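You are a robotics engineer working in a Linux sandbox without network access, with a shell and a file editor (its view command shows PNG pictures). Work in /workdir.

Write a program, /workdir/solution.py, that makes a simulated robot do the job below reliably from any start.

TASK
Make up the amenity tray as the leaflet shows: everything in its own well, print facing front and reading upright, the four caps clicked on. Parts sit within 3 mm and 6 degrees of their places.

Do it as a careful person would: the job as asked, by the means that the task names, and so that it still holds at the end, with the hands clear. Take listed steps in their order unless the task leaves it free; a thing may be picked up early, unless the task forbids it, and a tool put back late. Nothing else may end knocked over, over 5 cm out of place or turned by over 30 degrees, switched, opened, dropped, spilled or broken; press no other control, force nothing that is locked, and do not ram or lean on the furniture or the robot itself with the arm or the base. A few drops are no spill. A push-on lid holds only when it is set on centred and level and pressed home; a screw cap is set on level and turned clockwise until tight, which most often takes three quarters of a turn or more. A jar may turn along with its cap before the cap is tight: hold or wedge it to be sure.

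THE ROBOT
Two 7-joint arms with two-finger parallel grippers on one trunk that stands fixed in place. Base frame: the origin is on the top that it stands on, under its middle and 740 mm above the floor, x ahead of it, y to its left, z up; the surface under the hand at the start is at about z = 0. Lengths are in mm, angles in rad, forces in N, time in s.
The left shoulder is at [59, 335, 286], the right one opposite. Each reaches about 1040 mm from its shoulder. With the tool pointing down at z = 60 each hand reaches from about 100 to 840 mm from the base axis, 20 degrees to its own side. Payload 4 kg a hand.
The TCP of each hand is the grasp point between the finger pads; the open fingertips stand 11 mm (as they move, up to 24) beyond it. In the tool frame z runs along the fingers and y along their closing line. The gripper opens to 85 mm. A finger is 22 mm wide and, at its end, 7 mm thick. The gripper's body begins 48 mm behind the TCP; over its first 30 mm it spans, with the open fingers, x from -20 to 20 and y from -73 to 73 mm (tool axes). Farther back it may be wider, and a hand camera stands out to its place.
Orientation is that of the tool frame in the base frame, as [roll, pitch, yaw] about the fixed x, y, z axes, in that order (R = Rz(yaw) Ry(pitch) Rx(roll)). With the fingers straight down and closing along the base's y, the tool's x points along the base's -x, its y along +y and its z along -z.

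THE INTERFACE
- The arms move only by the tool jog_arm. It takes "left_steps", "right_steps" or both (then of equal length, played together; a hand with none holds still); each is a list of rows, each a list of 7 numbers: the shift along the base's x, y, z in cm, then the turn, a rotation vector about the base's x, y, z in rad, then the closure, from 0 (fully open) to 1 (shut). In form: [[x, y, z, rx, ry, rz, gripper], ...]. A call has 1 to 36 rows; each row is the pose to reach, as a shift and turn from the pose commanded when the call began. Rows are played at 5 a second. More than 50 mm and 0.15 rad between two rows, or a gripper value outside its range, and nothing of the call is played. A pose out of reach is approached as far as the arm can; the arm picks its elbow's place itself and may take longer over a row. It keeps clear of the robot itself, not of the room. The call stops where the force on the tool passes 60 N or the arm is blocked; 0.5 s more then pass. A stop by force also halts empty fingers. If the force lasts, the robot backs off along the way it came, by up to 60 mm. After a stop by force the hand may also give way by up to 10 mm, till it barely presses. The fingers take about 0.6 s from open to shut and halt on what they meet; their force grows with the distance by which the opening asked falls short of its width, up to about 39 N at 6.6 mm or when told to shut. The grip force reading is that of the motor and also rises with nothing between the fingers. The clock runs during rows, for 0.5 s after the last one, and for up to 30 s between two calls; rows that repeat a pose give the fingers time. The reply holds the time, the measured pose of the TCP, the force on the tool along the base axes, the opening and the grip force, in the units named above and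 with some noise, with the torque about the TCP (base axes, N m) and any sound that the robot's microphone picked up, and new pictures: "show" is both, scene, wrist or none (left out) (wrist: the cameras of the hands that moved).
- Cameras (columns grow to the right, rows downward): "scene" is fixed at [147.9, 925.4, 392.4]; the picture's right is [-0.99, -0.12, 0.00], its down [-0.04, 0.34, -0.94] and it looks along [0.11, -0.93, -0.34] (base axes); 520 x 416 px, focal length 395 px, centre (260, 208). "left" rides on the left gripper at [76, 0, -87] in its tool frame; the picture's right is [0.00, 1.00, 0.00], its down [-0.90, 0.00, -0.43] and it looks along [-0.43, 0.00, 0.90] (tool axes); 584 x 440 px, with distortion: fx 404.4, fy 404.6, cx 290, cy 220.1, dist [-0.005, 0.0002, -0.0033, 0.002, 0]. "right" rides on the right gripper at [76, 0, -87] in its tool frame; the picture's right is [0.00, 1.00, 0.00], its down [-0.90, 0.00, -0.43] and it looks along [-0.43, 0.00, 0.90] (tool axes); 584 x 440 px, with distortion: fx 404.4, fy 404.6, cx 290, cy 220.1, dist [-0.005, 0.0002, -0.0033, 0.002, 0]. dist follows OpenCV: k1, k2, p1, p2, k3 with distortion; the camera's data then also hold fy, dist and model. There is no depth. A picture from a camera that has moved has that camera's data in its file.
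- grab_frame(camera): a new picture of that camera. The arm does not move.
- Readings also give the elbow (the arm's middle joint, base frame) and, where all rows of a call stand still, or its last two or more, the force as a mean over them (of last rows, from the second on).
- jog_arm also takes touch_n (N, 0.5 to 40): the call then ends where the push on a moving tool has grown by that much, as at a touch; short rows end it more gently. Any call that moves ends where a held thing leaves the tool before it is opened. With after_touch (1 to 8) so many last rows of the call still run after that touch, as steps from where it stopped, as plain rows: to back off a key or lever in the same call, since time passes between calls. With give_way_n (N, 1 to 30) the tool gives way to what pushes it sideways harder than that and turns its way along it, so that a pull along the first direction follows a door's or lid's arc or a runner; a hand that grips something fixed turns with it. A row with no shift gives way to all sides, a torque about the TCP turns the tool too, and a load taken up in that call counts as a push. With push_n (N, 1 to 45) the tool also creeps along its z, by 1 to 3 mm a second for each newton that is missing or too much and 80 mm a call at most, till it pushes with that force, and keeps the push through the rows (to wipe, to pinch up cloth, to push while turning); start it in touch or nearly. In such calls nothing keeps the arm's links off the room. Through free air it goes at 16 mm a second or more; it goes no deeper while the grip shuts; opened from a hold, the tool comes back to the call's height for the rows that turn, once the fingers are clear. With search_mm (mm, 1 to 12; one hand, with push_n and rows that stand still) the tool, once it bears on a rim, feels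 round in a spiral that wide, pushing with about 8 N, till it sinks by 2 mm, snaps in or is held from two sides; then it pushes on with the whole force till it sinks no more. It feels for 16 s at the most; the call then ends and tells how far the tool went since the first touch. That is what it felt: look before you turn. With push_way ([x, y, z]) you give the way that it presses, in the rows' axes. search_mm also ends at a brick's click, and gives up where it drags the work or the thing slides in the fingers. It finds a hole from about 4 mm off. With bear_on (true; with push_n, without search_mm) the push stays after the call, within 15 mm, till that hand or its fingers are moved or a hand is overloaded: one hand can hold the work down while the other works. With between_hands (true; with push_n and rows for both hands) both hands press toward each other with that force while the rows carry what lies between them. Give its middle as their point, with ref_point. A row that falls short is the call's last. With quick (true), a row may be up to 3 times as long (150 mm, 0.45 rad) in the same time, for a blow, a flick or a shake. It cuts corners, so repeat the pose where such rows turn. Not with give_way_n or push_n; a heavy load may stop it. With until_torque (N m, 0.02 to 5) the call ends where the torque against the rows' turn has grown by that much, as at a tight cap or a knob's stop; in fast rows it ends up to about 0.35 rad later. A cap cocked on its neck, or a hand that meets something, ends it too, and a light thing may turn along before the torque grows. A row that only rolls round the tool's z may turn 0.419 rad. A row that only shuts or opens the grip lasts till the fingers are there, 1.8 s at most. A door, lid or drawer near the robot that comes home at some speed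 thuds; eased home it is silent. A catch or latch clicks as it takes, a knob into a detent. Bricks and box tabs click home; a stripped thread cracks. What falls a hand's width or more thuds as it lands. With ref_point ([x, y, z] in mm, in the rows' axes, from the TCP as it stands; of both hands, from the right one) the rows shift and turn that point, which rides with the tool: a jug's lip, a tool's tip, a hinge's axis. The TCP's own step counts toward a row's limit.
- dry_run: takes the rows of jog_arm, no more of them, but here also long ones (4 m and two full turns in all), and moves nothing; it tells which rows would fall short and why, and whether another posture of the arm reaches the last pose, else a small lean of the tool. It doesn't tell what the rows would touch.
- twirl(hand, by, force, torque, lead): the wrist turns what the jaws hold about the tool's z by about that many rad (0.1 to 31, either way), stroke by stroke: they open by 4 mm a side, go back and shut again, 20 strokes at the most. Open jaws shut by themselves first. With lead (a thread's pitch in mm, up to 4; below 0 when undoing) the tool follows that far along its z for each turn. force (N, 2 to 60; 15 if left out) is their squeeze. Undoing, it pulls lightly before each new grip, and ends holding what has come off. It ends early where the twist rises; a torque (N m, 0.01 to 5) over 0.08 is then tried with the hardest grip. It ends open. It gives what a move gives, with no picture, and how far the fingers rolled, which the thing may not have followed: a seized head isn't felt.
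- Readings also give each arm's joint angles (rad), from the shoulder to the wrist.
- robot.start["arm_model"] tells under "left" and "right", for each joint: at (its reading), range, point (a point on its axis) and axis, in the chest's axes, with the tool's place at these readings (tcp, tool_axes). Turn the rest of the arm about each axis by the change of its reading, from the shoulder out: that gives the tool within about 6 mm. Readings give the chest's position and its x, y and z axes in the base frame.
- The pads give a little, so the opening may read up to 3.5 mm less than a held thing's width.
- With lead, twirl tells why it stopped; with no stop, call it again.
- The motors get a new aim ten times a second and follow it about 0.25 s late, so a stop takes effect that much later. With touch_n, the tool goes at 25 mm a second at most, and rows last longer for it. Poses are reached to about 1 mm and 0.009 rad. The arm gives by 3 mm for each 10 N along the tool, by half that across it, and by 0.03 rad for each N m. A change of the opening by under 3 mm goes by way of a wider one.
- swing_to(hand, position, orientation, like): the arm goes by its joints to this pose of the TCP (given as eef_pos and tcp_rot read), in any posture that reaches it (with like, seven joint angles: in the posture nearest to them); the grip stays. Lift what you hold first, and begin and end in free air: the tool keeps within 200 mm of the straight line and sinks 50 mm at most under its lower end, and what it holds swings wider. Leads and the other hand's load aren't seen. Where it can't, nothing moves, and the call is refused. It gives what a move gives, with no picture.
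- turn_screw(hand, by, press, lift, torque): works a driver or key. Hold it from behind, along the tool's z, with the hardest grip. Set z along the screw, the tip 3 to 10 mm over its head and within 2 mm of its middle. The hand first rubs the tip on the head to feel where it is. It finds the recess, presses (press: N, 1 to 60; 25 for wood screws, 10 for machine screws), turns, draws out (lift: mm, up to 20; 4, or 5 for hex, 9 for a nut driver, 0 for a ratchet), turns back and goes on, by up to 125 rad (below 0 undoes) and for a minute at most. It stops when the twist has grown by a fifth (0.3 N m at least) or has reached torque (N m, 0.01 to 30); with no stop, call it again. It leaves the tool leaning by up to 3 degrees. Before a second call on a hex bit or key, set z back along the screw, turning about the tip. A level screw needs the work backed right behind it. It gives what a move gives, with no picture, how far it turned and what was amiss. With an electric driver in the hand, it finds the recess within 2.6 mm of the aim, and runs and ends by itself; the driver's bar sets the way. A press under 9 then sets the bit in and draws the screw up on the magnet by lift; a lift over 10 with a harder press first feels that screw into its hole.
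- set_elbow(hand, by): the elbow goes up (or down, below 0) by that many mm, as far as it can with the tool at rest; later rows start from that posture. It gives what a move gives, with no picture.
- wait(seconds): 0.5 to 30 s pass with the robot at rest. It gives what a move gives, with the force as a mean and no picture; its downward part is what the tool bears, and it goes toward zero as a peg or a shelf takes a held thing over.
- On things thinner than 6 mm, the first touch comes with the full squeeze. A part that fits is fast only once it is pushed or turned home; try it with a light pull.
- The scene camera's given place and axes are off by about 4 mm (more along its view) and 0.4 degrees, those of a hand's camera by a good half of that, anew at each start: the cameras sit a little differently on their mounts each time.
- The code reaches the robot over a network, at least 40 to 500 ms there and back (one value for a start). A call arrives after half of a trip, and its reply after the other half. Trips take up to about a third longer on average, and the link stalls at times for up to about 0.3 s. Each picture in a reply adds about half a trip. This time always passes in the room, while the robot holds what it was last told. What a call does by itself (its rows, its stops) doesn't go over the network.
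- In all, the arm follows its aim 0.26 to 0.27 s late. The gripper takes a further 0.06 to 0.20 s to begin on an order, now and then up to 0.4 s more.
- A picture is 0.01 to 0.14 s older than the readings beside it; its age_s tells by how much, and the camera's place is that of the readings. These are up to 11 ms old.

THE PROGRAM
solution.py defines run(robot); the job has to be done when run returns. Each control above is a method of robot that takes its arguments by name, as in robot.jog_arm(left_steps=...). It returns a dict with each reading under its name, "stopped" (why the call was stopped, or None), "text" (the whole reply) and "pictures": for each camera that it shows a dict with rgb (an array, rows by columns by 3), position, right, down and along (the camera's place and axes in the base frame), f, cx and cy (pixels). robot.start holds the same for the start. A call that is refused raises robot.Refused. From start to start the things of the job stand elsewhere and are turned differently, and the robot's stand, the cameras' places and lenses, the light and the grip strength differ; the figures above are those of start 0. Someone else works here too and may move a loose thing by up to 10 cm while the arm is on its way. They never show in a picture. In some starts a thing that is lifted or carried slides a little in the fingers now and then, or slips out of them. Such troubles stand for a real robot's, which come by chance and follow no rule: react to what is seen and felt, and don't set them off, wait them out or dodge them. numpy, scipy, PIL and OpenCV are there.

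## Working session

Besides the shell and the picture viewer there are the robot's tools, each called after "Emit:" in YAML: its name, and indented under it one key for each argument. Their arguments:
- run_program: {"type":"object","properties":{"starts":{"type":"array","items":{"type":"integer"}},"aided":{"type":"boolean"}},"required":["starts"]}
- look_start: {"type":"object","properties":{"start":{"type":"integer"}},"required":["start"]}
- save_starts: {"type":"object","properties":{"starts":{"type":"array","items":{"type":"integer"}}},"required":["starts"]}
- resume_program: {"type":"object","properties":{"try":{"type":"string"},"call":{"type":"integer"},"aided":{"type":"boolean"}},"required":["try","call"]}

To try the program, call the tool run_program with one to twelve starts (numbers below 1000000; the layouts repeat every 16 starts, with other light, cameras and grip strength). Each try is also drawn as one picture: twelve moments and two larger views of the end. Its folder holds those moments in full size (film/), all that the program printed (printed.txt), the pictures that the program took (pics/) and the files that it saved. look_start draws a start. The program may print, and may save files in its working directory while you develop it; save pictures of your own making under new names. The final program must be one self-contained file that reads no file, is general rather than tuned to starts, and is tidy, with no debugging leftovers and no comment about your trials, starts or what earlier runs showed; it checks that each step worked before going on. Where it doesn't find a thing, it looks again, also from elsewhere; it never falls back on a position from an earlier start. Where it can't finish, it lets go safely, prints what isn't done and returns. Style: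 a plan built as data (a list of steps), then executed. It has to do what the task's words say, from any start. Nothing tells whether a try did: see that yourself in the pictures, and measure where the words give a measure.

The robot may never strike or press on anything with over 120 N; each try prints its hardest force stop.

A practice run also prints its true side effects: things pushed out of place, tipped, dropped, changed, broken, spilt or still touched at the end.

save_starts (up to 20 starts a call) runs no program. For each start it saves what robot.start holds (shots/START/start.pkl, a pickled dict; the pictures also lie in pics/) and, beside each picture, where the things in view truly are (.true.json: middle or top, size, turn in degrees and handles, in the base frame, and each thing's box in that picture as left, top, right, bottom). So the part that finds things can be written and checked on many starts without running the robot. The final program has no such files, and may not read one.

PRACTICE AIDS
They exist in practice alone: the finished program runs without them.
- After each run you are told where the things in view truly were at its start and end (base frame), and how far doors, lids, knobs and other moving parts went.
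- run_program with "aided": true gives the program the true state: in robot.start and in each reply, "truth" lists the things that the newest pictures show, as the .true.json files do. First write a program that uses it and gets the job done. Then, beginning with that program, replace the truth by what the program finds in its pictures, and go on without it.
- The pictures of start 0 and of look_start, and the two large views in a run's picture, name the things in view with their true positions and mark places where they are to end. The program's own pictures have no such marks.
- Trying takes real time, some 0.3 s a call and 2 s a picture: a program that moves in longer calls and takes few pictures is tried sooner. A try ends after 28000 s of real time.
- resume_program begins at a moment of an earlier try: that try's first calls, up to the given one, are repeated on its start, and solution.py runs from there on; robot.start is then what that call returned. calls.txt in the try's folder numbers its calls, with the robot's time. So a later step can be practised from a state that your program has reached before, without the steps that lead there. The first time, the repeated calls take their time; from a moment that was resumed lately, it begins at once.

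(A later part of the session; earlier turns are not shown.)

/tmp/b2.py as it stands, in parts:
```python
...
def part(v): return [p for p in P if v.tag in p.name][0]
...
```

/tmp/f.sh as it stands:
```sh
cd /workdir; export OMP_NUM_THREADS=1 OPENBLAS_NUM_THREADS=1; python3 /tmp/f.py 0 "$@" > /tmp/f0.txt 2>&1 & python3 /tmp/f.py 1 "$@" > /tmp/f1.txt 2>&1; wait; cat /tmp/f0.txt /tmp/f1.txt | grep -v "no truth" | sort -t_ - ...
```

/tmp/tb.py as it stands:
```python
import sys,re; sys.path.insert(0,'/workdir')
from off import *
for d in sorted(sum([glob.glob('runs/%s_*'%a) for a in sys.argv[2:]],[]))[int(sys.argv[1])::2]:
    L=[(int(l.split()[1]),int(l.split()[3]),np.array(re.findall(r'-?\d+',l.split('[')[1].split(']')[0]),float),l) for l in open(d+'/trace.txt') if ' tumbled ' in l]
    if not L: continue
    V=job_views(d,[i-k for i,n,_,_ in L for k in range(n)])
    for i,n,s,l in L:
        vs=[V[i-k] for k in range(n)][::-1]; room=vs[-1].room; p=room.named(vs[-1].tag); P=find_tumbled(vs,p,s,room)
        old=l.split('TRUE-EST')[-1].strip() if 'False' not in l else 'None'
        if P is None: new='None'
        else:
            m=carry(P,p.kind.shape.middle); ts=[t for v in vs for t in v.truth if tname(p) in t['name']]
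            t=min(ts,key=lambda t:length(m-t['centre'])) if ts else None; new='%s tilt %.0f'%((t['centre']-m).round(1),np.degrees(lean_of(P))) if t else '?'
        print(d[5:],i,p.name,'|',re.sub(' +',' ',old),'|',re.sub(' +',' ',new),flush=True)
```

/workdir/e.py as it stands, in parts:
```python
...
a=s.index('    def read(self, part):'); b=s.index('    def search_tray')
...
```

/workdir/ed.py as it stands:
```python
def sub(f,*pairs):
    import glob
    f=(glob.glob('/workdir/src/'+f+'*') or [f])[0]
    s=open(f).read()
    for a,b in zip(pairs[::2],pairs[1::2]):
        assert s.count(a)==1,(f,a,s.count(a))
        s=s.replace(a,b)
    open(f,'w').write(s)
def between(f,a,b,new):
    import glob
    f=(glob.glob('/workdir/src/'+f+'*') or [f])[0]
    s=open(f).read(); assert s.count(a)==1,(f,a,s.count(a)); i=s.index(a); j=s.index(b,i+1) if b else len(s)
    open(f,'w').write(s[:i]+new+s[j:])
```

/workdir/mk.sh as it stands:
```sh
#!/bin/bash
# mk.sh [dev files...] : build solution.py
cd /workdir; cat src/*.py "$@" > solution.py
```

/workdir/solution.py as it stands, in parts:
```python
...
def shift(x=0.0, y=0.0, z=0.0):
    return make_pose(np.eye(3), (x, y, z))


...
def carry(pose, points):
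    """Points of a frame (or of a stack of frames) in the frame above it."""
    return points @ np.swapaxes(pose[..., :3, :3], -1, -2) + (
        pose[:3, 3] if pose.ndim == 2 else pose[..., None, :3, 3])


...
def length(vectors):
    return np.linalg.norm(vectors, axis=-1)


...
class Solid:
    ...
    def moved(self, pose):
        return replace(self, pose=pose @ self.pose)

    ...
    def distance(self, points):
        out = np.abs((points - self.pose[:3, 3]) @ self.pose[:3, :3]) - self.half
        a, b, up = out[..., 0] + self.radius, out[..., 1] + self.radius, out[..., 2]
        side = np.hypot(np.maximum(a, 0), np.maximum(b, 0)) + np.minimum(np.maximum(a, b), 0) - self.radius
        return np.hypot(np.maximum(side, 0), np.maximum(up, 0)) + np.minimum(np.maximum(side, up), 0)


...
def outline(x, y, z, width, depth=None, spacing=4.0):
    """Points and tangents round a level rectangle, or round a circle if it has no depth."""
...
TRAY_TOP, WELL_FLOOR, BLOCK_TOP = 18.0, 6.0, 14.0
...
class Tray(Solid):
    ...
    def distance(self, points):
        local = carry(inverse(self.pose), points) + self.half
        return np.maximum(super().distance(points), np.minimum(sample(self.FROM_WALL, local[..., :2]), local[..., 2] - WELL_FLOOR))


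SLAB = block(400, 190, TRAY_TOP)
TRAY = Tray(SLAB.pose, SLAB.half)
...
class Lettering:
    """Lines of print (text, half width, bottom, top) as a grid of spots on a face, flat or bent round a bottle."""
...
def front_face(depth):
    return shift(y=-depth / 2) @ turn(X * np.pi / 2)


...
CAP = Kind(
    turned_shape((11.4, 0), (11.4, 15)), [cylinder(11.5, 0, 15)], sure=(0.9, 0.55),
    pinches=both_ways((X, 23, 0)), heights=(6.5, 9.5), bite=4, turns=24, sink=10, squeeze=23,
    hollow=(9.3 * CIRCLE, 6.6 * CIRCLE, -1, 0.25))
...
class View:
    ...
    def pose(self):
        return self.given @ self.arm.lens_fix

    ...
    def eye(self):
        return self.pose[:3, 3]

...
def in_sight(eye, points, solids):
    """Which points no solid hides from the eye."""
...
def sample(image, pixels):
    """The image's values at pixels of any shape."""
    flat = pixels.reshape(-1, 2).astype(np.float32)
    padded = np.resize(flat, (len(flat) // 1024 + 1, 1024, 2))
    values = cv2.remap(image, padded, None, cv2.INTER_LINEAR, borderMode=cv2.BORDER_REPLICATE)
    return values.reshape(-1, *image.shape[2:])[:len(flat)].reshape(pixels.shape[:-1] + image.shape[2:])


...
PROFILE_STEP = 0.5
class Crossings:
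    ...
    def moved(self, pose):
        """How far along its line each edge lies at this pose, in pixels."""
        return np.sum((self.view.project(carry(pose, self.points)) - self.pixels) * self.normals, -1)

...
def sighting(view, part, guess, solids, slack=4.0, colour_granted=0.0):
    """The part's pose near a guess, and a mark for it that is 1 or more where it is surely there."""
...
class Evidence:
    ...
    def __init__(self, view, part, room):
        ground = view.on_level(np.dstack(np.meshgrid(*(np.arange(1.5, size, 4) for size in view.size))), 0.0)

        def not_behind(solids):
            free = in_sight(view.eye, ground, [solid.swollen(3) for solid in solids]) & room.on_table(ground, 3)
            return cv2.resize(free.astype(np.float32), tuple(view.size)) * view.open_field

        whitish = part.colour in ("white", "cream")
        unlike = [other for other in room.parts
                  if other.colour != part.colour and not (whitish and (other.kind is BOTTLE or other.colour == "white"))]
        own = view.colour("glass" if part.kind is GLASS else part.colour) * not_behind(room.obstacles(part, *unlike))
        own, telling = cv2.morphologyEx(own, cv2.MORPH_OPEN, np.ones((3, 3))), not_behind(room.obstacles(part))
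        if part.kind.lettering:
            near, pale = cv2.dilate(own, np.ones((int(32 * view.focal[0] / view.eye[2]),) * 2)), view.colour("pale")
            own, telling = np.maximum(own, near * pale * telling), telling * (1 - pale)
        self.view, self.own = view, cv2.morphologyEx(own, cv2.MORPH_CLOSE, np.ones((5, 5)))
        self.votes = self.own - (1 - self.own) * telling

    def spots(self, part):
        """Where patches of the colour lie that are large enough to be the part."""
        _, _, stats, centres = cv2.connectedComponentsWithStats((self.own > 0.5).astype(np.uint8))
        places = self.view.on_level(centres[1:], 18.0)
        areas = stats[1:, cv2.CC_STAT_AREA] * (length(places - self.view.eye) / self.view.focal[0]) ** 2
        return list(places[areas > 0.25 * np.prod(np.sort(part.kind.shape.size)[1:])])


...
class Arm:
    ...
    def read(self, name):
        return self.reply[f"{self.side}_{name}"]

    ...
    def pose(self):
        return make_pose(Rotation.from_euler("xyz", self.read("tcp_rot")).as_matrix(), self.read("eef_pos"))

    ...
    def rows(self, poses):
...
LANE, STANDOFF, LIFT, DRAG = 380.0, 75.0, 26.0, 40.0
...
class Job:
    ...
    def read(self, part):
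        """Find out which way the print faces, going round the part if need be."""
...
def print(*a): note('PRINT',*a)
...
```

```bash
cd /workdir && cat src/b_things.py src/e_print.py
```

```text
# ------------------------------------------------------------------ the things

TRAY_TOP, WELL_FLOOR, BLOCK_TOP = 18.0, 6.0, 14.0
LEVELS = (0.0, WELL_FLOOR, TRAY_TOP)
TABLE = Solid(shift(300, 0, -50), (1000, 1500, 50))
LEAFLET_SOLIDS = [Solid(turn(X * -0.524) @ shift(z=153), (216, 6, 159)), block(425, 193, 6).moved(shift(y=96)),
                  block(425, 20, 170).moved(shift(y=115))]
CARD_BLOCK, CARD_FOOT = block(80, 32, BLOCK_TOP), 3.0
WELLS = [*((x, 58, 31.7) for x in (-170, -124, -78, -32)), (20, 66, 57.3, 3.5), (85, 50, 57.7), (157, 50, 57.7),
         (-100, -12, 171.7, 25.7), (-100, -64, 171.7, 25.7), (55, -42, 57.8, 77.8),
         (150, -18, 53.7, 21.7), (150, -68, 53.7, 21.7)]  # x, y, then diameter or width and depth
TRAY_EDGES = joined(outline(x, y, TRAY_TOP, *size) for x, y, *size in [(0, 0, 400, 190), *WELLS])
CIRCLE = compass(32)
SQUARE = CIRCLE / np.abs(CIRCLE).max(1, keepdims=True)
QUARTER_TURNS = [make_pose(axes, 0.0) for axes in Rotation.create_group("O").as_matrix()]


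class Tray(Solid):
    """A slab with the wells sunk into it."""
    GRID = np.dstack([*np.meshgrid(np.arange(-200, 201), np.arange(-95, 96)), np.full((191, 401), 50)])
    FROM_WALL = -np.float32([
        (block(*size, 100) if size[1:] else cylinder(size[0] / 2, 0, 100)).distance(grid - (x, y, 0))
        for grid in [GRID] for x, y, *size in WELLS]).min(0)

    def distance(self, points):
        local = carry(inverse(self.pose), points) + self.half
        return np.maximum(super().distance(points), np.minimum(sample(self.FROM_WALL, local[..., :2]), local[..., 2] - WELL_FLOOR))


SLAB = block(400, 190, TRAY_TOP)
TRAY = Tray(SLAB.pose, SLAB.half)


class Shape:
    """A surface through level rings (half width, half depth, corner radius, height), kept as its edges."""

    def __init__(self, rings, spacing=3.0):
        wide, deep, radius, _ = np.max(rings, 0)
        arc = np.linspace(0, np.pi / 2, int(radius / 2) + 4 if radius else 1)
        grid = np.array([[(sx * (w - r) + r * np.cos(a), sy * (d - r) + r * np.sin(a), z)
                          for i, (sx, sy) in enumerate(((1, 1), (-1, 1), (-1, -1), (1, -1)))
                          for a in (arc[:-1] if radius == wide else arc) + i * np.pi / 2] for w, d, r, z in rings])
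        onward = np.roll(grid, -1, 1)
        sides = unit(np.cross((onward - grid)[:-1], grid[1:] - grid[:-1]))
        faces = np.concatenate([[np.tile(-Z, (grid.shape[1], 1))], sides, [np.tile(Z, (grid.shape[1], 1))]])
        edges = [(grid[i, j], onward[i, j], faces[i + 1, j], faces[i, j]) for i, j in np.ndindex(grid.shape[:2])]
        edges += [(grid[i, j], grid[i + 1, j], sides[i, j - 1], sides[i, j]) for i, j in np.ndindex(sides.shape[:2])]
        self.points, self.tangents, self.left, self.right = joined(
            np.broadcast_arrays(*segment(a, b, spacing), left, right) for a, b, left, right in edges)
        self.sharp = np.sum(self.left * self.right, 1) < 0.55
        self.vertices = grid.reshape(-1, 3)
        self.size = np.array([2 * wide, 2 * deep, grid[..., 2].max()])
        self.middle = Z * self.size[2] / 2
        self.levers = np.hypot(np.roll(self.size, 1), np.roll(self.size, 2)) / 2  # how far it reaches from each axis
        self.round = radius == wide
        self.flips = [shift(*self.middle) @ flip @ shift(*-self.middle) for flip in QUARTER_TURNS
                      if np.allclose(np.abs(carry(flip, self.size)), self.size, atol=4.1)]  # these hardly change its outline

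    @cached_property
    def skin(self):
        """Points spread evenly over its surface, and their normals."""
        hull, chance = ConvexHull(self.vertices), np.random.default_rng(0)
        corners = self.vertices[hull.simplices]
        areas = length(np.cross(corners[:, 1] - corners[:, 0], corners[:, 2] - corners[:, 0]))
        faces = chance.choice(len(areas), 6000, p=areas / areas.sum())
        points = np.einsum("ni,nij->nj", chance.dirichlet((1, 1, 1), len(faces)), corners[faces])
        means, _ = kmeans2(np.c_[points, 5 * hull.equations[faces, :3]], 160, minit="++", seed=0)
        return means[:, :3], unit(means[:, 3:])

    def foot(self, pose):
        """The height of its lowest point."""
        return carry(pose, self.vertices)[:, 2].min()

    def edges(self, eye):
        """Points and tangents of the edges seen from a place in its frame, and which of them are its outline."""
        left, right = (np.sum(face * (eye - self.points), 1) > 0 for face in (self.left, self.right))
        keep = (left != right) | (self.sharp & left)
        return self.points[keep], (self.tangents * np.where(left, -1, 1)[:, None])[keep], (left != right)[keep]


def turned_shape(*profile):
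    return Shape([(radius, radius, radius, height) for radius, height in profile])


def box_shape(width, depth, height):
    return Shape([(width / 2, depth / 2, 0, 0), (width / 2, depth / 2, 0, height)], spacing=min(3, depth / 3))


def pebble_shape(width, depth, height, radius):
    bulges = [(radius * np.sin(a), radius * (1 - np.cos(a))) for a in np.radians([20, 45, 70, 90])]
    rings = [(width / 2 - radius + out, depth / 2 - radius + out, out, z) for out, z in bulges]
    return Shape(rings + [(*ring, height - z) for *ring, z in rings[::-1]])


class Lettering:
    """Lines of print (text, half width, bottom, top) as a grid of spots on a face, flat or bent round a bottle."""
    GRAIN = 0.5

    def __init__(self, face, lines, radius=1e6):
        _, halves, bottoms, tops = zip(*lines)
        across, up = np.meshgrid(np.arange(-max(halves) - 1, max(halves) + 1.1, self.GRAIN),
                                 np.arange(min(bottoms) - 2.5, max(tops) + 2.1, self.GRAIN))
        ink = np.zeros(across.shape)
        for text, half, bottom, top in lines:
            sheet = cv2.putText(np.zeros((200, 1000), np.uint8), text, (50, 130), cv2.FONT_HERSHEY_SIMPLEX, 3, 1, 12)
            left, upper, wide, high = cv2.boundingRect(sheet)
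            ink += ndimage.map_coordinates(ndimage.gaussian_filter(sheet * (0.6 if text == "-" else 1.0), 3), (
                upper + (top - up) / (top - bottom) * high, left + (across + half) / (2 * half) * wide), order=1)
        self.ink = self.detail(ndimage.gaussian_filter(ink, 1))
        normals = np.dstack([np.sin(across / radius), 0 * up, np.cos(across / radius)])
        self.spots = carry(face, (normals - Z) * radius + up[..., None] * Y)
        self.normals = normals @ face[:3, :3].T
        self.face = face @ shift(y=up.mean())

    @staticmethod
    def detail(grid):
        """What is left of the grid's values without grain and shading."""
        grid = ndimage.gaussian_filter(grid, 1)
        return grid - ndimage.gaussian_filter1d(grid, 6, axis=0)


def front_face(depth):
    return shift(y=-depth / 2) @ turn(X * np.pi / 2)


@dataclass(eq=False)
class Kind:
    """What parts of one sort share. Their frame has its origin under the middle, the print facing -y."""
    shape: Shape
    solids: list
    sure: tuple  # a sighting needs these shares of the outline and of the colour
    pinches: list  # closing direction, width, reluctance
    heights: tuple  # where it may be pinched, best first
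    bite: float  # how far the fingertips go past that point
    lettering: Lettering = None
    turns: int = 1  # in how many turns it fits its place
    sink: float = TRAY_TOP - WELL_FLOOR  # how deep it goes into or over what takes it
    aside: float = 0.0  # the pinch is so far off the middle, to keep one end in the camera's view
    hollow: tuple = None  # spots just outside its hollow and just inside, the end they are seen from, their contrast
    squeeze: float = 12.0  # the opening asked falls so far short of its width; cartons bear little

    @cached_property
    def grasps(self):
        """Ways to hold it: reluctance, width, and the tool's pose in its frame."""
        grasps = []
        for (across, width, cost), (rank, height), angle in itertools.product(
                self.pinches, enumerate(self.heights), np.radians(range(0, 360, 10))):
            along = carry(turn(across * angle), Y if across[2] else -Z)
            point = self.shape.middle if across[2] else Z * height + np.cross(Z, across) * self.aside
            tool = make_pose(np.c_[np.cross(across, along), across, along], point + along * (self.bite - fingertip(width)))
            points, radii = hand_balls(width)
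            if clearance(carry(tool, points[radii > 0]), radii[radii > 0], self.solids) > 1:
                grasps.append((cost + rank, width, tool))
        return grasps

    @cached_property
    def rests(self):
        """Ways to rest on a level, with its middle over the origin, and how many holds each is from upright."""
        rests = []
        for way in (0 * Z, X, -X, Y, -Y, 2 * X):
            pose = turn(way * np.pi / 2) @ shift(*-self.shape.middle)
            direct = any(np.allclose(way, across) for across, _, _ in self.pinches)
            rests.append((int(way.any()) * (2 - direct), shift(z=-self.shape.foot(pose)) @ pose))
        return rests


def both_ways(*pinches):
    return [(sign * across, width, cost) for across, width, cost in pinches for sign in (1, -1)]


BOTTLE = Kind(
    turned_shape((15, 0), (15, 54), (7, 72)), [cylinder(15, 0, 57), cylinder(8, 57, 72)], sure=(0.7, 0.3),
    pinches=[(way, 30, 1 + way[0]) for way in compass(24)], heights=(40, 47), bite=10,
    lettering=Lettering(turn(Z * -0.03) @ front_face(30), radius=15, lines=[
        ("Bramelune", 12.8, 41, 45), ("-", 7.5, 38.4, 39), ("-", 16, 31, 35.5), ("35 ml", 9.3, 23, 28.5)]))
CAP = Kind(
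    turned_shape((11.4, 0), (11.4, 15)), [cylinder(11.5, 0, 15)], sure=(0.9, 0.55),
    pinches=both_ways((X, 23, 0)), heights=(6.5, 9.5), bite=4, turns=24, sink=10, squeeze=23,
    hollow=(9.3 * CIRCLE, 6.6 * CIRCLE, -1, 0.25))
CARD = Kind(
    box_shape(56, 3, 70), [block(56, 3, 70)], sure=(0.55, 0.2),
    pinches=both_ways((Y, 3, 0), (X, 56, 6)), heights=(50, 60, 35, 15), bite=10,
    lettering=Lettering(front_face(3), [("Bramelune", 19.5, 53.5, 59.5), ("-", 11, 46.3, 47.3), ("WELCOME", 24, 30.5, 37.5)]))
GLASS = Kind(
    turned_shape((27, 0), (28, 85)), [cylinder(28, 0, 85)], sure=(0.88, 0.7),
    pinches=both_ways((X, 56, 0)), heights=(68, 76, 55), bite=12, turns=24,
    hollow=(25.5 * CIRCLE + 5 * Z, 25.5 * CIRCLE + 10.5 * Z, 0, 0.08))
KIT = Kind(
    box_shape(170, 24, 26), [block(170, 24, 26)], sure=(0.5, 0.5),
    pinches=both_ways((Y, 24, 0), (Z, 26, 0)), heights=(17.5,), bite=3, aside=15, squeeze=4.5,
    lettering=Lettering(shift(z=26), [("DENTAL KIT", 40, -5, 5)]))
DISH = Kind(
    Shape([(28, 38, 6, 0), (28, 38, 6, 25.7)]), [block(56, 76, 26)], sure=(0.5, 0.75),
    pinches=both_ways((X, 56, 0), (Y, 76, 4)), heights=(17.5,), bite=3, turns=2,
    hollow=(SQUARE * (25.5, 35.5, 0) + 25 * Z, SQUARE * (21.5, 31.5, 0) + 25 * Z, 1, 0.3))
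SOAP = Kind(
    pebble_shape(42, 62, 22, 5.4), [block(42, 62, 22)], sure=(0.55, 0.8),
    pinches=both_ways((X, 42, 0), (Y, 62, 1)), heights=(14.5, 17, 20), bite=3, turns=2, sink=10)
BOX = Kind(
    box_shape(52, 20, 56), [block(52, 20, 56)], sure=(0.62, 0.5),
    pinches=both_ways((Y, 20, 0), (X, 52, 1.5)), heights=(40, 46, 51), bite=8, squeeze=4.5,
    lettering=Lettering(front_face(20), [
        ("Bramelune", 18, 42.5, 48), ("-", 10.5, 36.3, 37.3), ("-", 22, 23, 30.5), ("-", 16, 8, 18)]))


@dataclass(eq=False)
class Part:
    """A step of the plan, and what is known of its part so far."""
    name: str
    kind: Kind
    colour: str
    place: np.ndarray  # its pose on the tray
    rests_on: str = "tray"
    pose: np.ndarray = None
    last_place: np.ndarray = None
    in_view: bool = False
    oriented: bool = False  # it is known which way its print faces and reads
    has_fallen: bool = False
    inspected: bool = False  # it is known how it has come to lie
    placed: bool = False
    failed_holds: list = field(default_factory=list)
    stages_used: list = field(default_factory=list)

    @property
    def middle(self):
        return carry(self.pose, self.kind.shape.middle)

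    @property
    def solids(self):
        return [] if self.pose is None else [solid.moved(self.pose) for solid in self.kind.solids]


def make_plan():
    """The leaflet's steps in their order."""
    bottles = [("shampoo", "orange", -170), ("conditioner", "cream", -124),
               ("bath gel", "green", -78), ("body lotion", "pink", -32)]
    return [
        *(Part(name, BOTTLE, colour, shift(x, 58, WELL_FLOOR)) for name, colour, x in bottles),
        *(Part(f"cap of the {name}", CAP, "black", shift(x, 58, WELL_FLOOR + 62), name) for name, _, x in bottles),
        Part("welcome card", CARD, "red", shift(20, 66, WELL_FLOOR)),
        Part("left glass", GLASS, "table", shift(85, 50, WELL_FLOOR)),
        Part("right glass", GLASS, "table", shift(157, 50, WELL_FLOOR)),
        Part("blue dental kit", KIT, "blue", shift(-100, -12, WELL_FLOOR)),
        Part("white dental kit", KIT, "white", shift(-100, -64, WELL_FLOOR)),
        Part("soap dish", DISH, "white", shift(55, -42, WELL_FLOOR)),
        Part("yellow soap", SOAP, "yellow", shift(55, -42, WELL_FLOOR + 16), "soap dish"),
        Part("shower cap box", BOX, "teal", shift(150, -18, WELL_FLOOR)),
        Part("cotton pads box", BOX, "purple", shift(150, -68, WELL_FLOOR)),
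    ]


# ------------------------------------------------------------------ reading print

LEGIBLE = 0.35  # the least match that counts as print


def print_match(view, part, pose, solids):
    """How well the picture shows the part's print where this pose has it; zero if that place can't be seen."""
    lettering = part.kind.lettering
    spots = carry(pose, lettering.spots)
    seen = np.sum((lettering.normals @ pose[:3, :3].T) * unit(view.eye - spots), -1) > 0.22
    if seen.mean() > 0.55:
        seen &= view.sees(spots, solids)
    if seen.mean() <= 0.55:
        return 0.0
    found = lettering.detail(np.log(sample(view.rgb, view.project(spots)).mean(-1) + 10))[seen]
    ink = lettering.ink[seen] * (-1 if part.kind is BOTTLE or part.colour == "white" else 1)
    return found @ ink / np.sqrt((found @ found + 0.015 ** 2 * len(ink)) * (ink @ ink))


def print_normal(part, pose):
    return (pose @ part.kind.lettering.face)[:3, 2]


def faces_eye(part, pose, eye):
    """Whether the print would be read well from there: not too flat on, a bottle's from its front."""
    x, _, z = unit(carry(inverse(pose @ part.kind.lettering.face), eye))
    return z > 0.35 and abs(x) < 0.5 * z if part.kind.shape.round else z > 0.48


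def lookalikes(part, degrees):
    """The poses that its outline leaves open; a round part's in these turns."""
    shape = part.kind.shape
    if shape.round:
        return [part.pose @ turn(Z * angle) for angle in np.radians(degrees)]
    poses = [part.pose @ flip for flip in shape.flips if part.has_fallen or flip[2, 2] > 0.5]
    poses.sort(key=lambda pose: 3 * lean_of(pose) + angle_between(pose, part.pose))
    return [shift(z=shape.foot(part.pose) - shape.foot(pose)) @ pose for pose in poses]


def read_print(view, part, solids):
    """Of the poses that its outline leaves open, the one that the part's print shows, and how well."""
    def best_of(poses, offsets):
        trials = list(itertools.product(poses, offsets))
        marks = [print_match(view, part, pose @ shift(*offset), solids) for pose, offset in trials]
        return *trials[np.argmax(marks)], max(marks)

    poses = lookalikes(part, range(0, 360, 6))
    if not part.kind.shape.round:
        return best_of(poses, np.outer(np.linspace(-1.6, 1.6, 5), print_normal(part, np.eye(4))))[::2]
    pose, offset, _ = best_of(poses, np.outer(np.linspace(-2.6, 5.2, 7), Z))
    poses = [pose @ turn(Z * angle) for angle in np.radians(np.arange(-5, 5.1, 0.5))]
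    return best_of(poses, offset + np.outer((-0.5, 0, 0.5), Z))[::2]
```

```bash
cd /workdir && timeout 570 bash /tmp/f.sh > /tmp/f_new.txt; grep -c " ok" /tmp/f_new.txt; grep -v " ok" /tmp/f_new.txt | cut -c1-150 | head
```

```text
0
ok
ok
ok
ok
ok
ok
ok
ok
ok
ok
```

```bash
cd /workdir && grep -c "^ok" /tmp/f_new.txt; grep -v "^ok" /tmp/f_new.txt | cut -c1-150 | head; export OMP_NUM_THREADS=1; (timeout 550 python /tmp/tb.py 0 020 021 024 > /tmp/t0.txt 2>&1 & timeout 550 python /tmp/tb.py 1 020 021 024 > /tmp/t1.txt 2>&1; wait); cat /tmp/t0.txt /tmp/t1.txt | grep -E "conditioner|white|dish" | grep -v "cap of" | cut -c1-130
```

```text
37
14_bluedentalkit n4 1 d 6 m 0.00 sup 0.00 err [-0.4 0.5 1. ] tilt 180/ 90 foot 18.0 8s
drops/9_bluedentalkit NONE
020_start58 94 white dental kit | [ 0.5 0.7 -0. ] yaw -179.9 tilt 0 | [ 0.5 0.7 -0. ] tilt 180
021_start64 91 white dental kit | [-0.2 -1.8 -0.7] yaw -0.3 tilt 0 | [-0.3 -1. -0. ] tilt 180
024_start77 35 conditioner | None | [ 0.8 -0.7 -0. ] tilt 0
024_start77 38 conditioner | None | None
024_start77 41 conditioner | None | None
024_start77 45 conditioner | None | None
024_start77 48 conditioner | None | None
024_start77 51 conditioner | None | None
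024_start77 58 conditioner | None | None
024_start77 68 conditioner | None | None
024_start77 72 conditioner | None | [ 0.8 -0.9 -0. ] tilt 0
024_start77 75 conditioner | None | None
024_start77 78 conditioner | None | None
024_start77 82 conditioner | None | None
024_start77 85 conditioner | None | None
024_start77 88 conditioner | None | [ 0.9 -0.9 -0. ] tilt 0
024_start77 95 conditioner | None | None
024_start77 105 conditioner | None | None
024_start77 108 conditioner | None | None
024_start77 112 conditioner | None | [ 0.9 -0.7 -0. ] tilt 0
024_start77 115 conditioner | None | [ 0.7 -0.7 -0. ] tilt 0
024_start77 118 conditioner | None | None
024_start77 122 conditioner | None | None
024_start77 125 conditioner | None | None
024_start77 128 conditioner | None | [ 1.1 -0.9 -0. ] tilt 0
024_start77 137 conditioner | None | None
024_start77 145 conditioner | None | None
024_start77 148 conditioner | None | None
024_start77 226 conditioner | [ 0.2 -0.1 -0. ] yaw 57.8 tilt 0 | [ 0.2 -0.1 -0. ] tilt 0
```

```bash
cd /workdir && ./mk.sh && cp -r src /tmp/src_025 && python - <<'E'
import ast,re,collections
s=open('solution.py').read(); t=ast.parse(s)
w=collections.Counter(re.findall(r'[A-Za-z_]\w*',s))
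names=set()
for n in ast.walk(t):
    if isinstance(n,(ast.FunctionDef,ast.ClassDef)): names.add(n.name)
    if isinstance(n,ast.Name) and isinstance(n.ctx,ast.Store): names.add(n.id)
    if isinstance(n,ast.Attribute) and isinstance(n.ctx,ast.Store): names.add(n.attr)
    if isinstance(n,ast.alias): names.add(n.name)
    if isinstance(n,ast.FunctionDef):
        used={m.id for m in ast.walk(n) if isinstance(m,ast.Name) and isinstance(m.ctx,ast.Load)}
        st={m.id for m in ast.walk(n) if isinstance(m,ast.Name) and isinstance(m.ctx,ast.Store)}|{a.arg for a in n.args.args}
        if st-used-{'_','self'}: print(n.name,st-used-{'_','self'})
print('unused',[n for n in names if w[n]<2])
L=s.split('\n'); print(len(L),[(i+1,len(l)) for i,l in enumerate(L) if len(l)>125])
print(re.findall(r'.*(?:truth|open\(|pickle|\.save|start \d|trial run).*',s))
E
```

```text
unused ['numpy']
2007 [(226, 131), (382, 126), (654, 129), (688, 126), (736, 127), (744, 126), (1010, 136), (1051, 133), (1324, 128), (1412, 127), (1637, 126), (1672, 128)]
[]
```

```bash
cd /workdir && awk 'length>120{print FILENAME": "$0}' src/*.py | sed 's/src\///; s/\.py//' 
```

```text
b_things:         return np.maximum(super().distance(points), np.minimum(sample(self.FROM_WALL, local[..., :2]), local[..., 2] - WELL_FLOOR))
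b_things:                       if np.allclose(np.abs(carry(flip, self.size)), self.size, atol=4.1)]  # these hardly change its outline
b_things:             tool = make_pose(np.c_[np.cross(across, along), across, along], point + along * (self.bite - fingertip(width)))
b_things:     lettering=Lettering(front_face(3), [("Bramelune", 19.5, 53.5, 59.5), ("-", 11, 46.3, 47.3), ("WELCOME", 24, 30.5, 37.5)]))
c_view:         if length(offset - sight * np.clip(offset @ sight / (sight @ sight), 0, 1)) > extent + np.linalg.norm(solid.half):
d_fit:         return self.offsets[1:-1][at[1]] + np.clip(between, -1, 1) * PROFILE_STEP, np.clip(peaks[at] / contrast - 0.3, 0, 1)
d_fit:         best = least_squares(misfit, np.r_[0, 0, 0, fix if calibrate else []], loss="cauchy", f_scale=0.2 * reach, x_scale="jac")
d_fit:         return sets, np.hstack([[crossings.moved(near) * 100 for near in nudged] for crossings in sets]), np.array(is_outline)
d_fit:             step = np.linalg.solve((slopes * trust) @ slopes.T + np.eye(len(slopes)), (slopes * trust) @ offset - numbers)
d_fit:     spin = 0 if shape.round and abs(pose[2, 2]) > 0.99 else slack / length((carry(pose, shape.vertices) - middle)[:, :2]).max()
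e_find: MAP_CELLS = np.stack(np.meshgrid(np.arange(-100, 900, CELL), np.arange(-1000, 1000, CELL), [0.0], indexing="ij"), -1)[:, :, 0]
e_stray:                   if other.colour != part.colour and not (whitish and (other.kind is BOTTLE or other.colour == "white"))]
e_stray:         wells = in_sight(view.eye, ground, [TRAY.moved(room.tray)]) & ~in_sight(view.eye, ground, [SLAB.moved(room.tray)])
e_stray:         rows[..., :3, :3] = Rotation.from_rotvec(steps[..., 3:].reshape(-1, 3)).as_matrix().reshape(-1, count, 3, 3) @ rows[..., :3, :3]
e_stray:     support, pose = max((fitted(at_rest(part, pose @ flip), 0.7) for flip in [np.eye(4), *flips.values()]), key=lambda pair: pair[0])
g_plan:     sweep = np.array([tool @ shift(z=-back) for back in (0, 20, 45, STANDOFF)] + [shift(z=up) @ tool for up in (30, 100)])
g_plan:     tools = [shift(*up * max(level + 1.3 - lowest, 0) / max(up @ up, 0.1)) @ grasp for level in levels if level >= levels[0]]
g_plan:                     yield reluctance + abs(offset) / 2 + cost + max(-arm.outward * pose[1, 3], 0) / 100, arm, width, grasp, twin
h_room:         return [other for other in self.parts if other.placed and (other.name == part.rests_on or other.rests_on == part.name)]
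h_room:         strain = np.min([np.abs(length((spots - shoulder)[:, :2]) - 430) + 5 * max(length((goal - shoulder)[:2]) - 620, 0)
i_job:                        (0, 0.35, -0.35, 0.8, -0.8, 2.2, -2.2), (0, 1.2, -1.2, np.pi), (0.7, 0.55, 0.42), (250, 310, 380)))
i_job:                 yield self.travel(arm, looking_at((x, y * arm.outward, 0), heading * arm.outward, slant, distance), look=True)
i_job:             spots = [] if last is None else sorted(Evidence(view, part, room).spots(part), key=lambda spot: length(spot - last))
i_job:             return sum(clearance(skin + way * t, 0, [solid], 30.0) for solid in solids + ground[1:] for t in (0.3, 0.6, 1))
i_job:             part.pose, mark = sighting(view, part, goal, others if part.kind is CAP else room.solids(part), 1.0, is_covered)
```

```bash
cd /workdir && cp solution.py /tmp/before.py && python - <<'E'
from ed import *
sub('b_things',
'''        return np.maximum(super().distance(points), np.minimum(sample(self.FROM_WALL, local[..., :2]), local[..., 2] - WELL_FLOOR))''',
'''        return np.maximum(super().distance(points),
                          np.minimum(sample(self.FROM_WALL, local[..., :2]), local[..., 2] - WELL_FLOOR))''',
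'''        self.flips = [shift(''','''        # The turns that hardly change its outline.
        self.flips = [shift(''','''  # these hardly change its outline''','',
'''across, along], point + along * (self.bite''','''across, along],
                             point + along * (self.bite''',
'''Lettering(front_face(3), [("Bramelune"''','''Lettering(front_face(3), [
        ("Bramelune"''')
sub('c_view','''        if length(offset - sight * np.clip(offset @ sight / (sight @ sight), 0, 1)) > extent + np.linalg.norm(solid.half):''',
'''        if (length(offset - sight * np.clip(offset @ sight / (sight @ sight), 0, 1))
                > extent + np.linalg.norm(solid.half)):''')
sub('d_fit','''        return self.offsets[1:-1][at[1]] + np.clip(between, -1, 1) * PROFILE_STEP, np.clip(peaks[at] / contrast - 0.3, 0, 1)''',
'''        return (self.offsets[1:-1][at[1]] + np.clip(between, -1, 1) * PROFILE_STEP,
                np.clip(peaks[at] / contrast - 0.3, 0, 1))''',
'''fix if calibrate else []], loss="cauchy"''','''fix if calibrate else []],
                             loss="cauchy"''',
'''        return sets, np.hstack([[crossings.moved(near) * 100 for near in nudged] for crossings in sets]), np.array(is_outline)''',
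'''        return (sets, np.hstack([[crossings.moved(near) * 100 for near in nudged] for crossings in sets]),
                np.array(is_outline))''',
'''np.eye(len(slopes)), (slopes * trust) @ offset''','''np.eye(len(slopes)),
                                   (slopes * trust) @ offset''',
'''    spin = 0 if shape.round and abs(pose[2, 2]) > 0.99 else slack / length((carry(pose, shape.vertices) - middle)[:, :2]).max()''',
'''    spin = (0 if shape.round and abs(pose[2, 2]) > 0.99
            else slack / length((carry(pose, shape.vertices) - middle)[:, :2]).max())''')
sub('e_find','''MAP_CELLS = np.stack(np.meshgrid(''','''MAP_CELLS = np.stack(
    np.meshgrid(''')
sub('e_stray','''        unlike = [other for other in room.parts
                  if other.colour != part.colour and not''','''        unlike = [other for other in room.parts if other.colour != part.colour
                  and not''',
'''        wells = in_sight(view.eye, ground, [TRAY.moved(room.tray)]) & ~in_sight(view.eye, ground, [SLAB.moved(room.tray)])''',
'''        wells = (in_sight(view.eye, ground, [TRAY.moved(room.tray)])
                 & ~in_sight(view.eye, ground, [SLAB.moved(room.tray)]))''',
'''= Rotation.from_rotvec(steps[..., 3:].reshape(-1, 3)).as_matrix().reshape(-1, count, 3, 3) @ rows[..., :3, :3]''',
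'''= (Rotation.from_rotvec(steps[..., 3:].reshape(-1, 3)).as_matrix().reshape(-1, count, 3, 3)
                             @ rows[..., :3, :3])''',
'''*flips.values()]), key=lambda''','''*flips.values()]),
                        key=lambda''')
sub('g_plan','''(0, 20, 45, STANDOFF)] + [shift''','''(0, 20, 45, STANDOFF)]
                     + [shift''',
'''0.1)) @ grasp for level in levels''','''0.1)) @ grasp
             for level in levels''',
'''yield reluctance + abs(offset) / 2 + cost + max(-arm.outward * pose[1, 3], 0) / 100, arm, width, grasp, twin''',
'''yield (reluctance + abs(offset) / 2 + cost + max(-arm.outward * pose[1, 3], 0) / 100,
                           arm, width, grasp, twin)''')
sub('h_room','''        return [other for other in self.parts if other.placed and''','''        return [other for other in self.parts
                if other.placed and''',
''' - 430) + 5 * max(length((goal - shoulder)[:2]) - 620, 0)
                         for shoulder''',''' - 430)
                         + 5 * max(length((goal - shoulder)[:2]) - 620, 0) for shoulder''')
sub('i_job','''2.2, -2.2), (0, 1.2, -1.2, np.pi), (0.7''','''2.2, -2.2), (0, 1.2, -1.2, np.pi),
                       (0.7''',
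'''heading * arm.outward, slant, distance), look=True)''','''heading * arm.outward, slant, distance),
                                  look=True)''',
'''.spots(part), key=lambda spot''','''.spots(part),
                                                   key=lambda spot''',
'''[solid], 30.0) for solid in''','''[solid], 30.0)
                       for solid in''',
'''sighting(view, part, goal, others if part.kind is CAP''','''sighting(
                view, part, goal, others if part.kind is CAP''')
E
./mk.sh; python -c "
import ast; print(ast.dump(ast.parse(open('solution.py').read()))==ast.dump(ast.parse(open('/tmp/before.py').read())))"; awk 'length>120' solution.py | wc -l; rm -rf /tmp/src_025; cp -r src /tmp/src_025; md5sum solution.py
```

```text
True
0
22824080596589ea2367909f921c425b  solution.py
```

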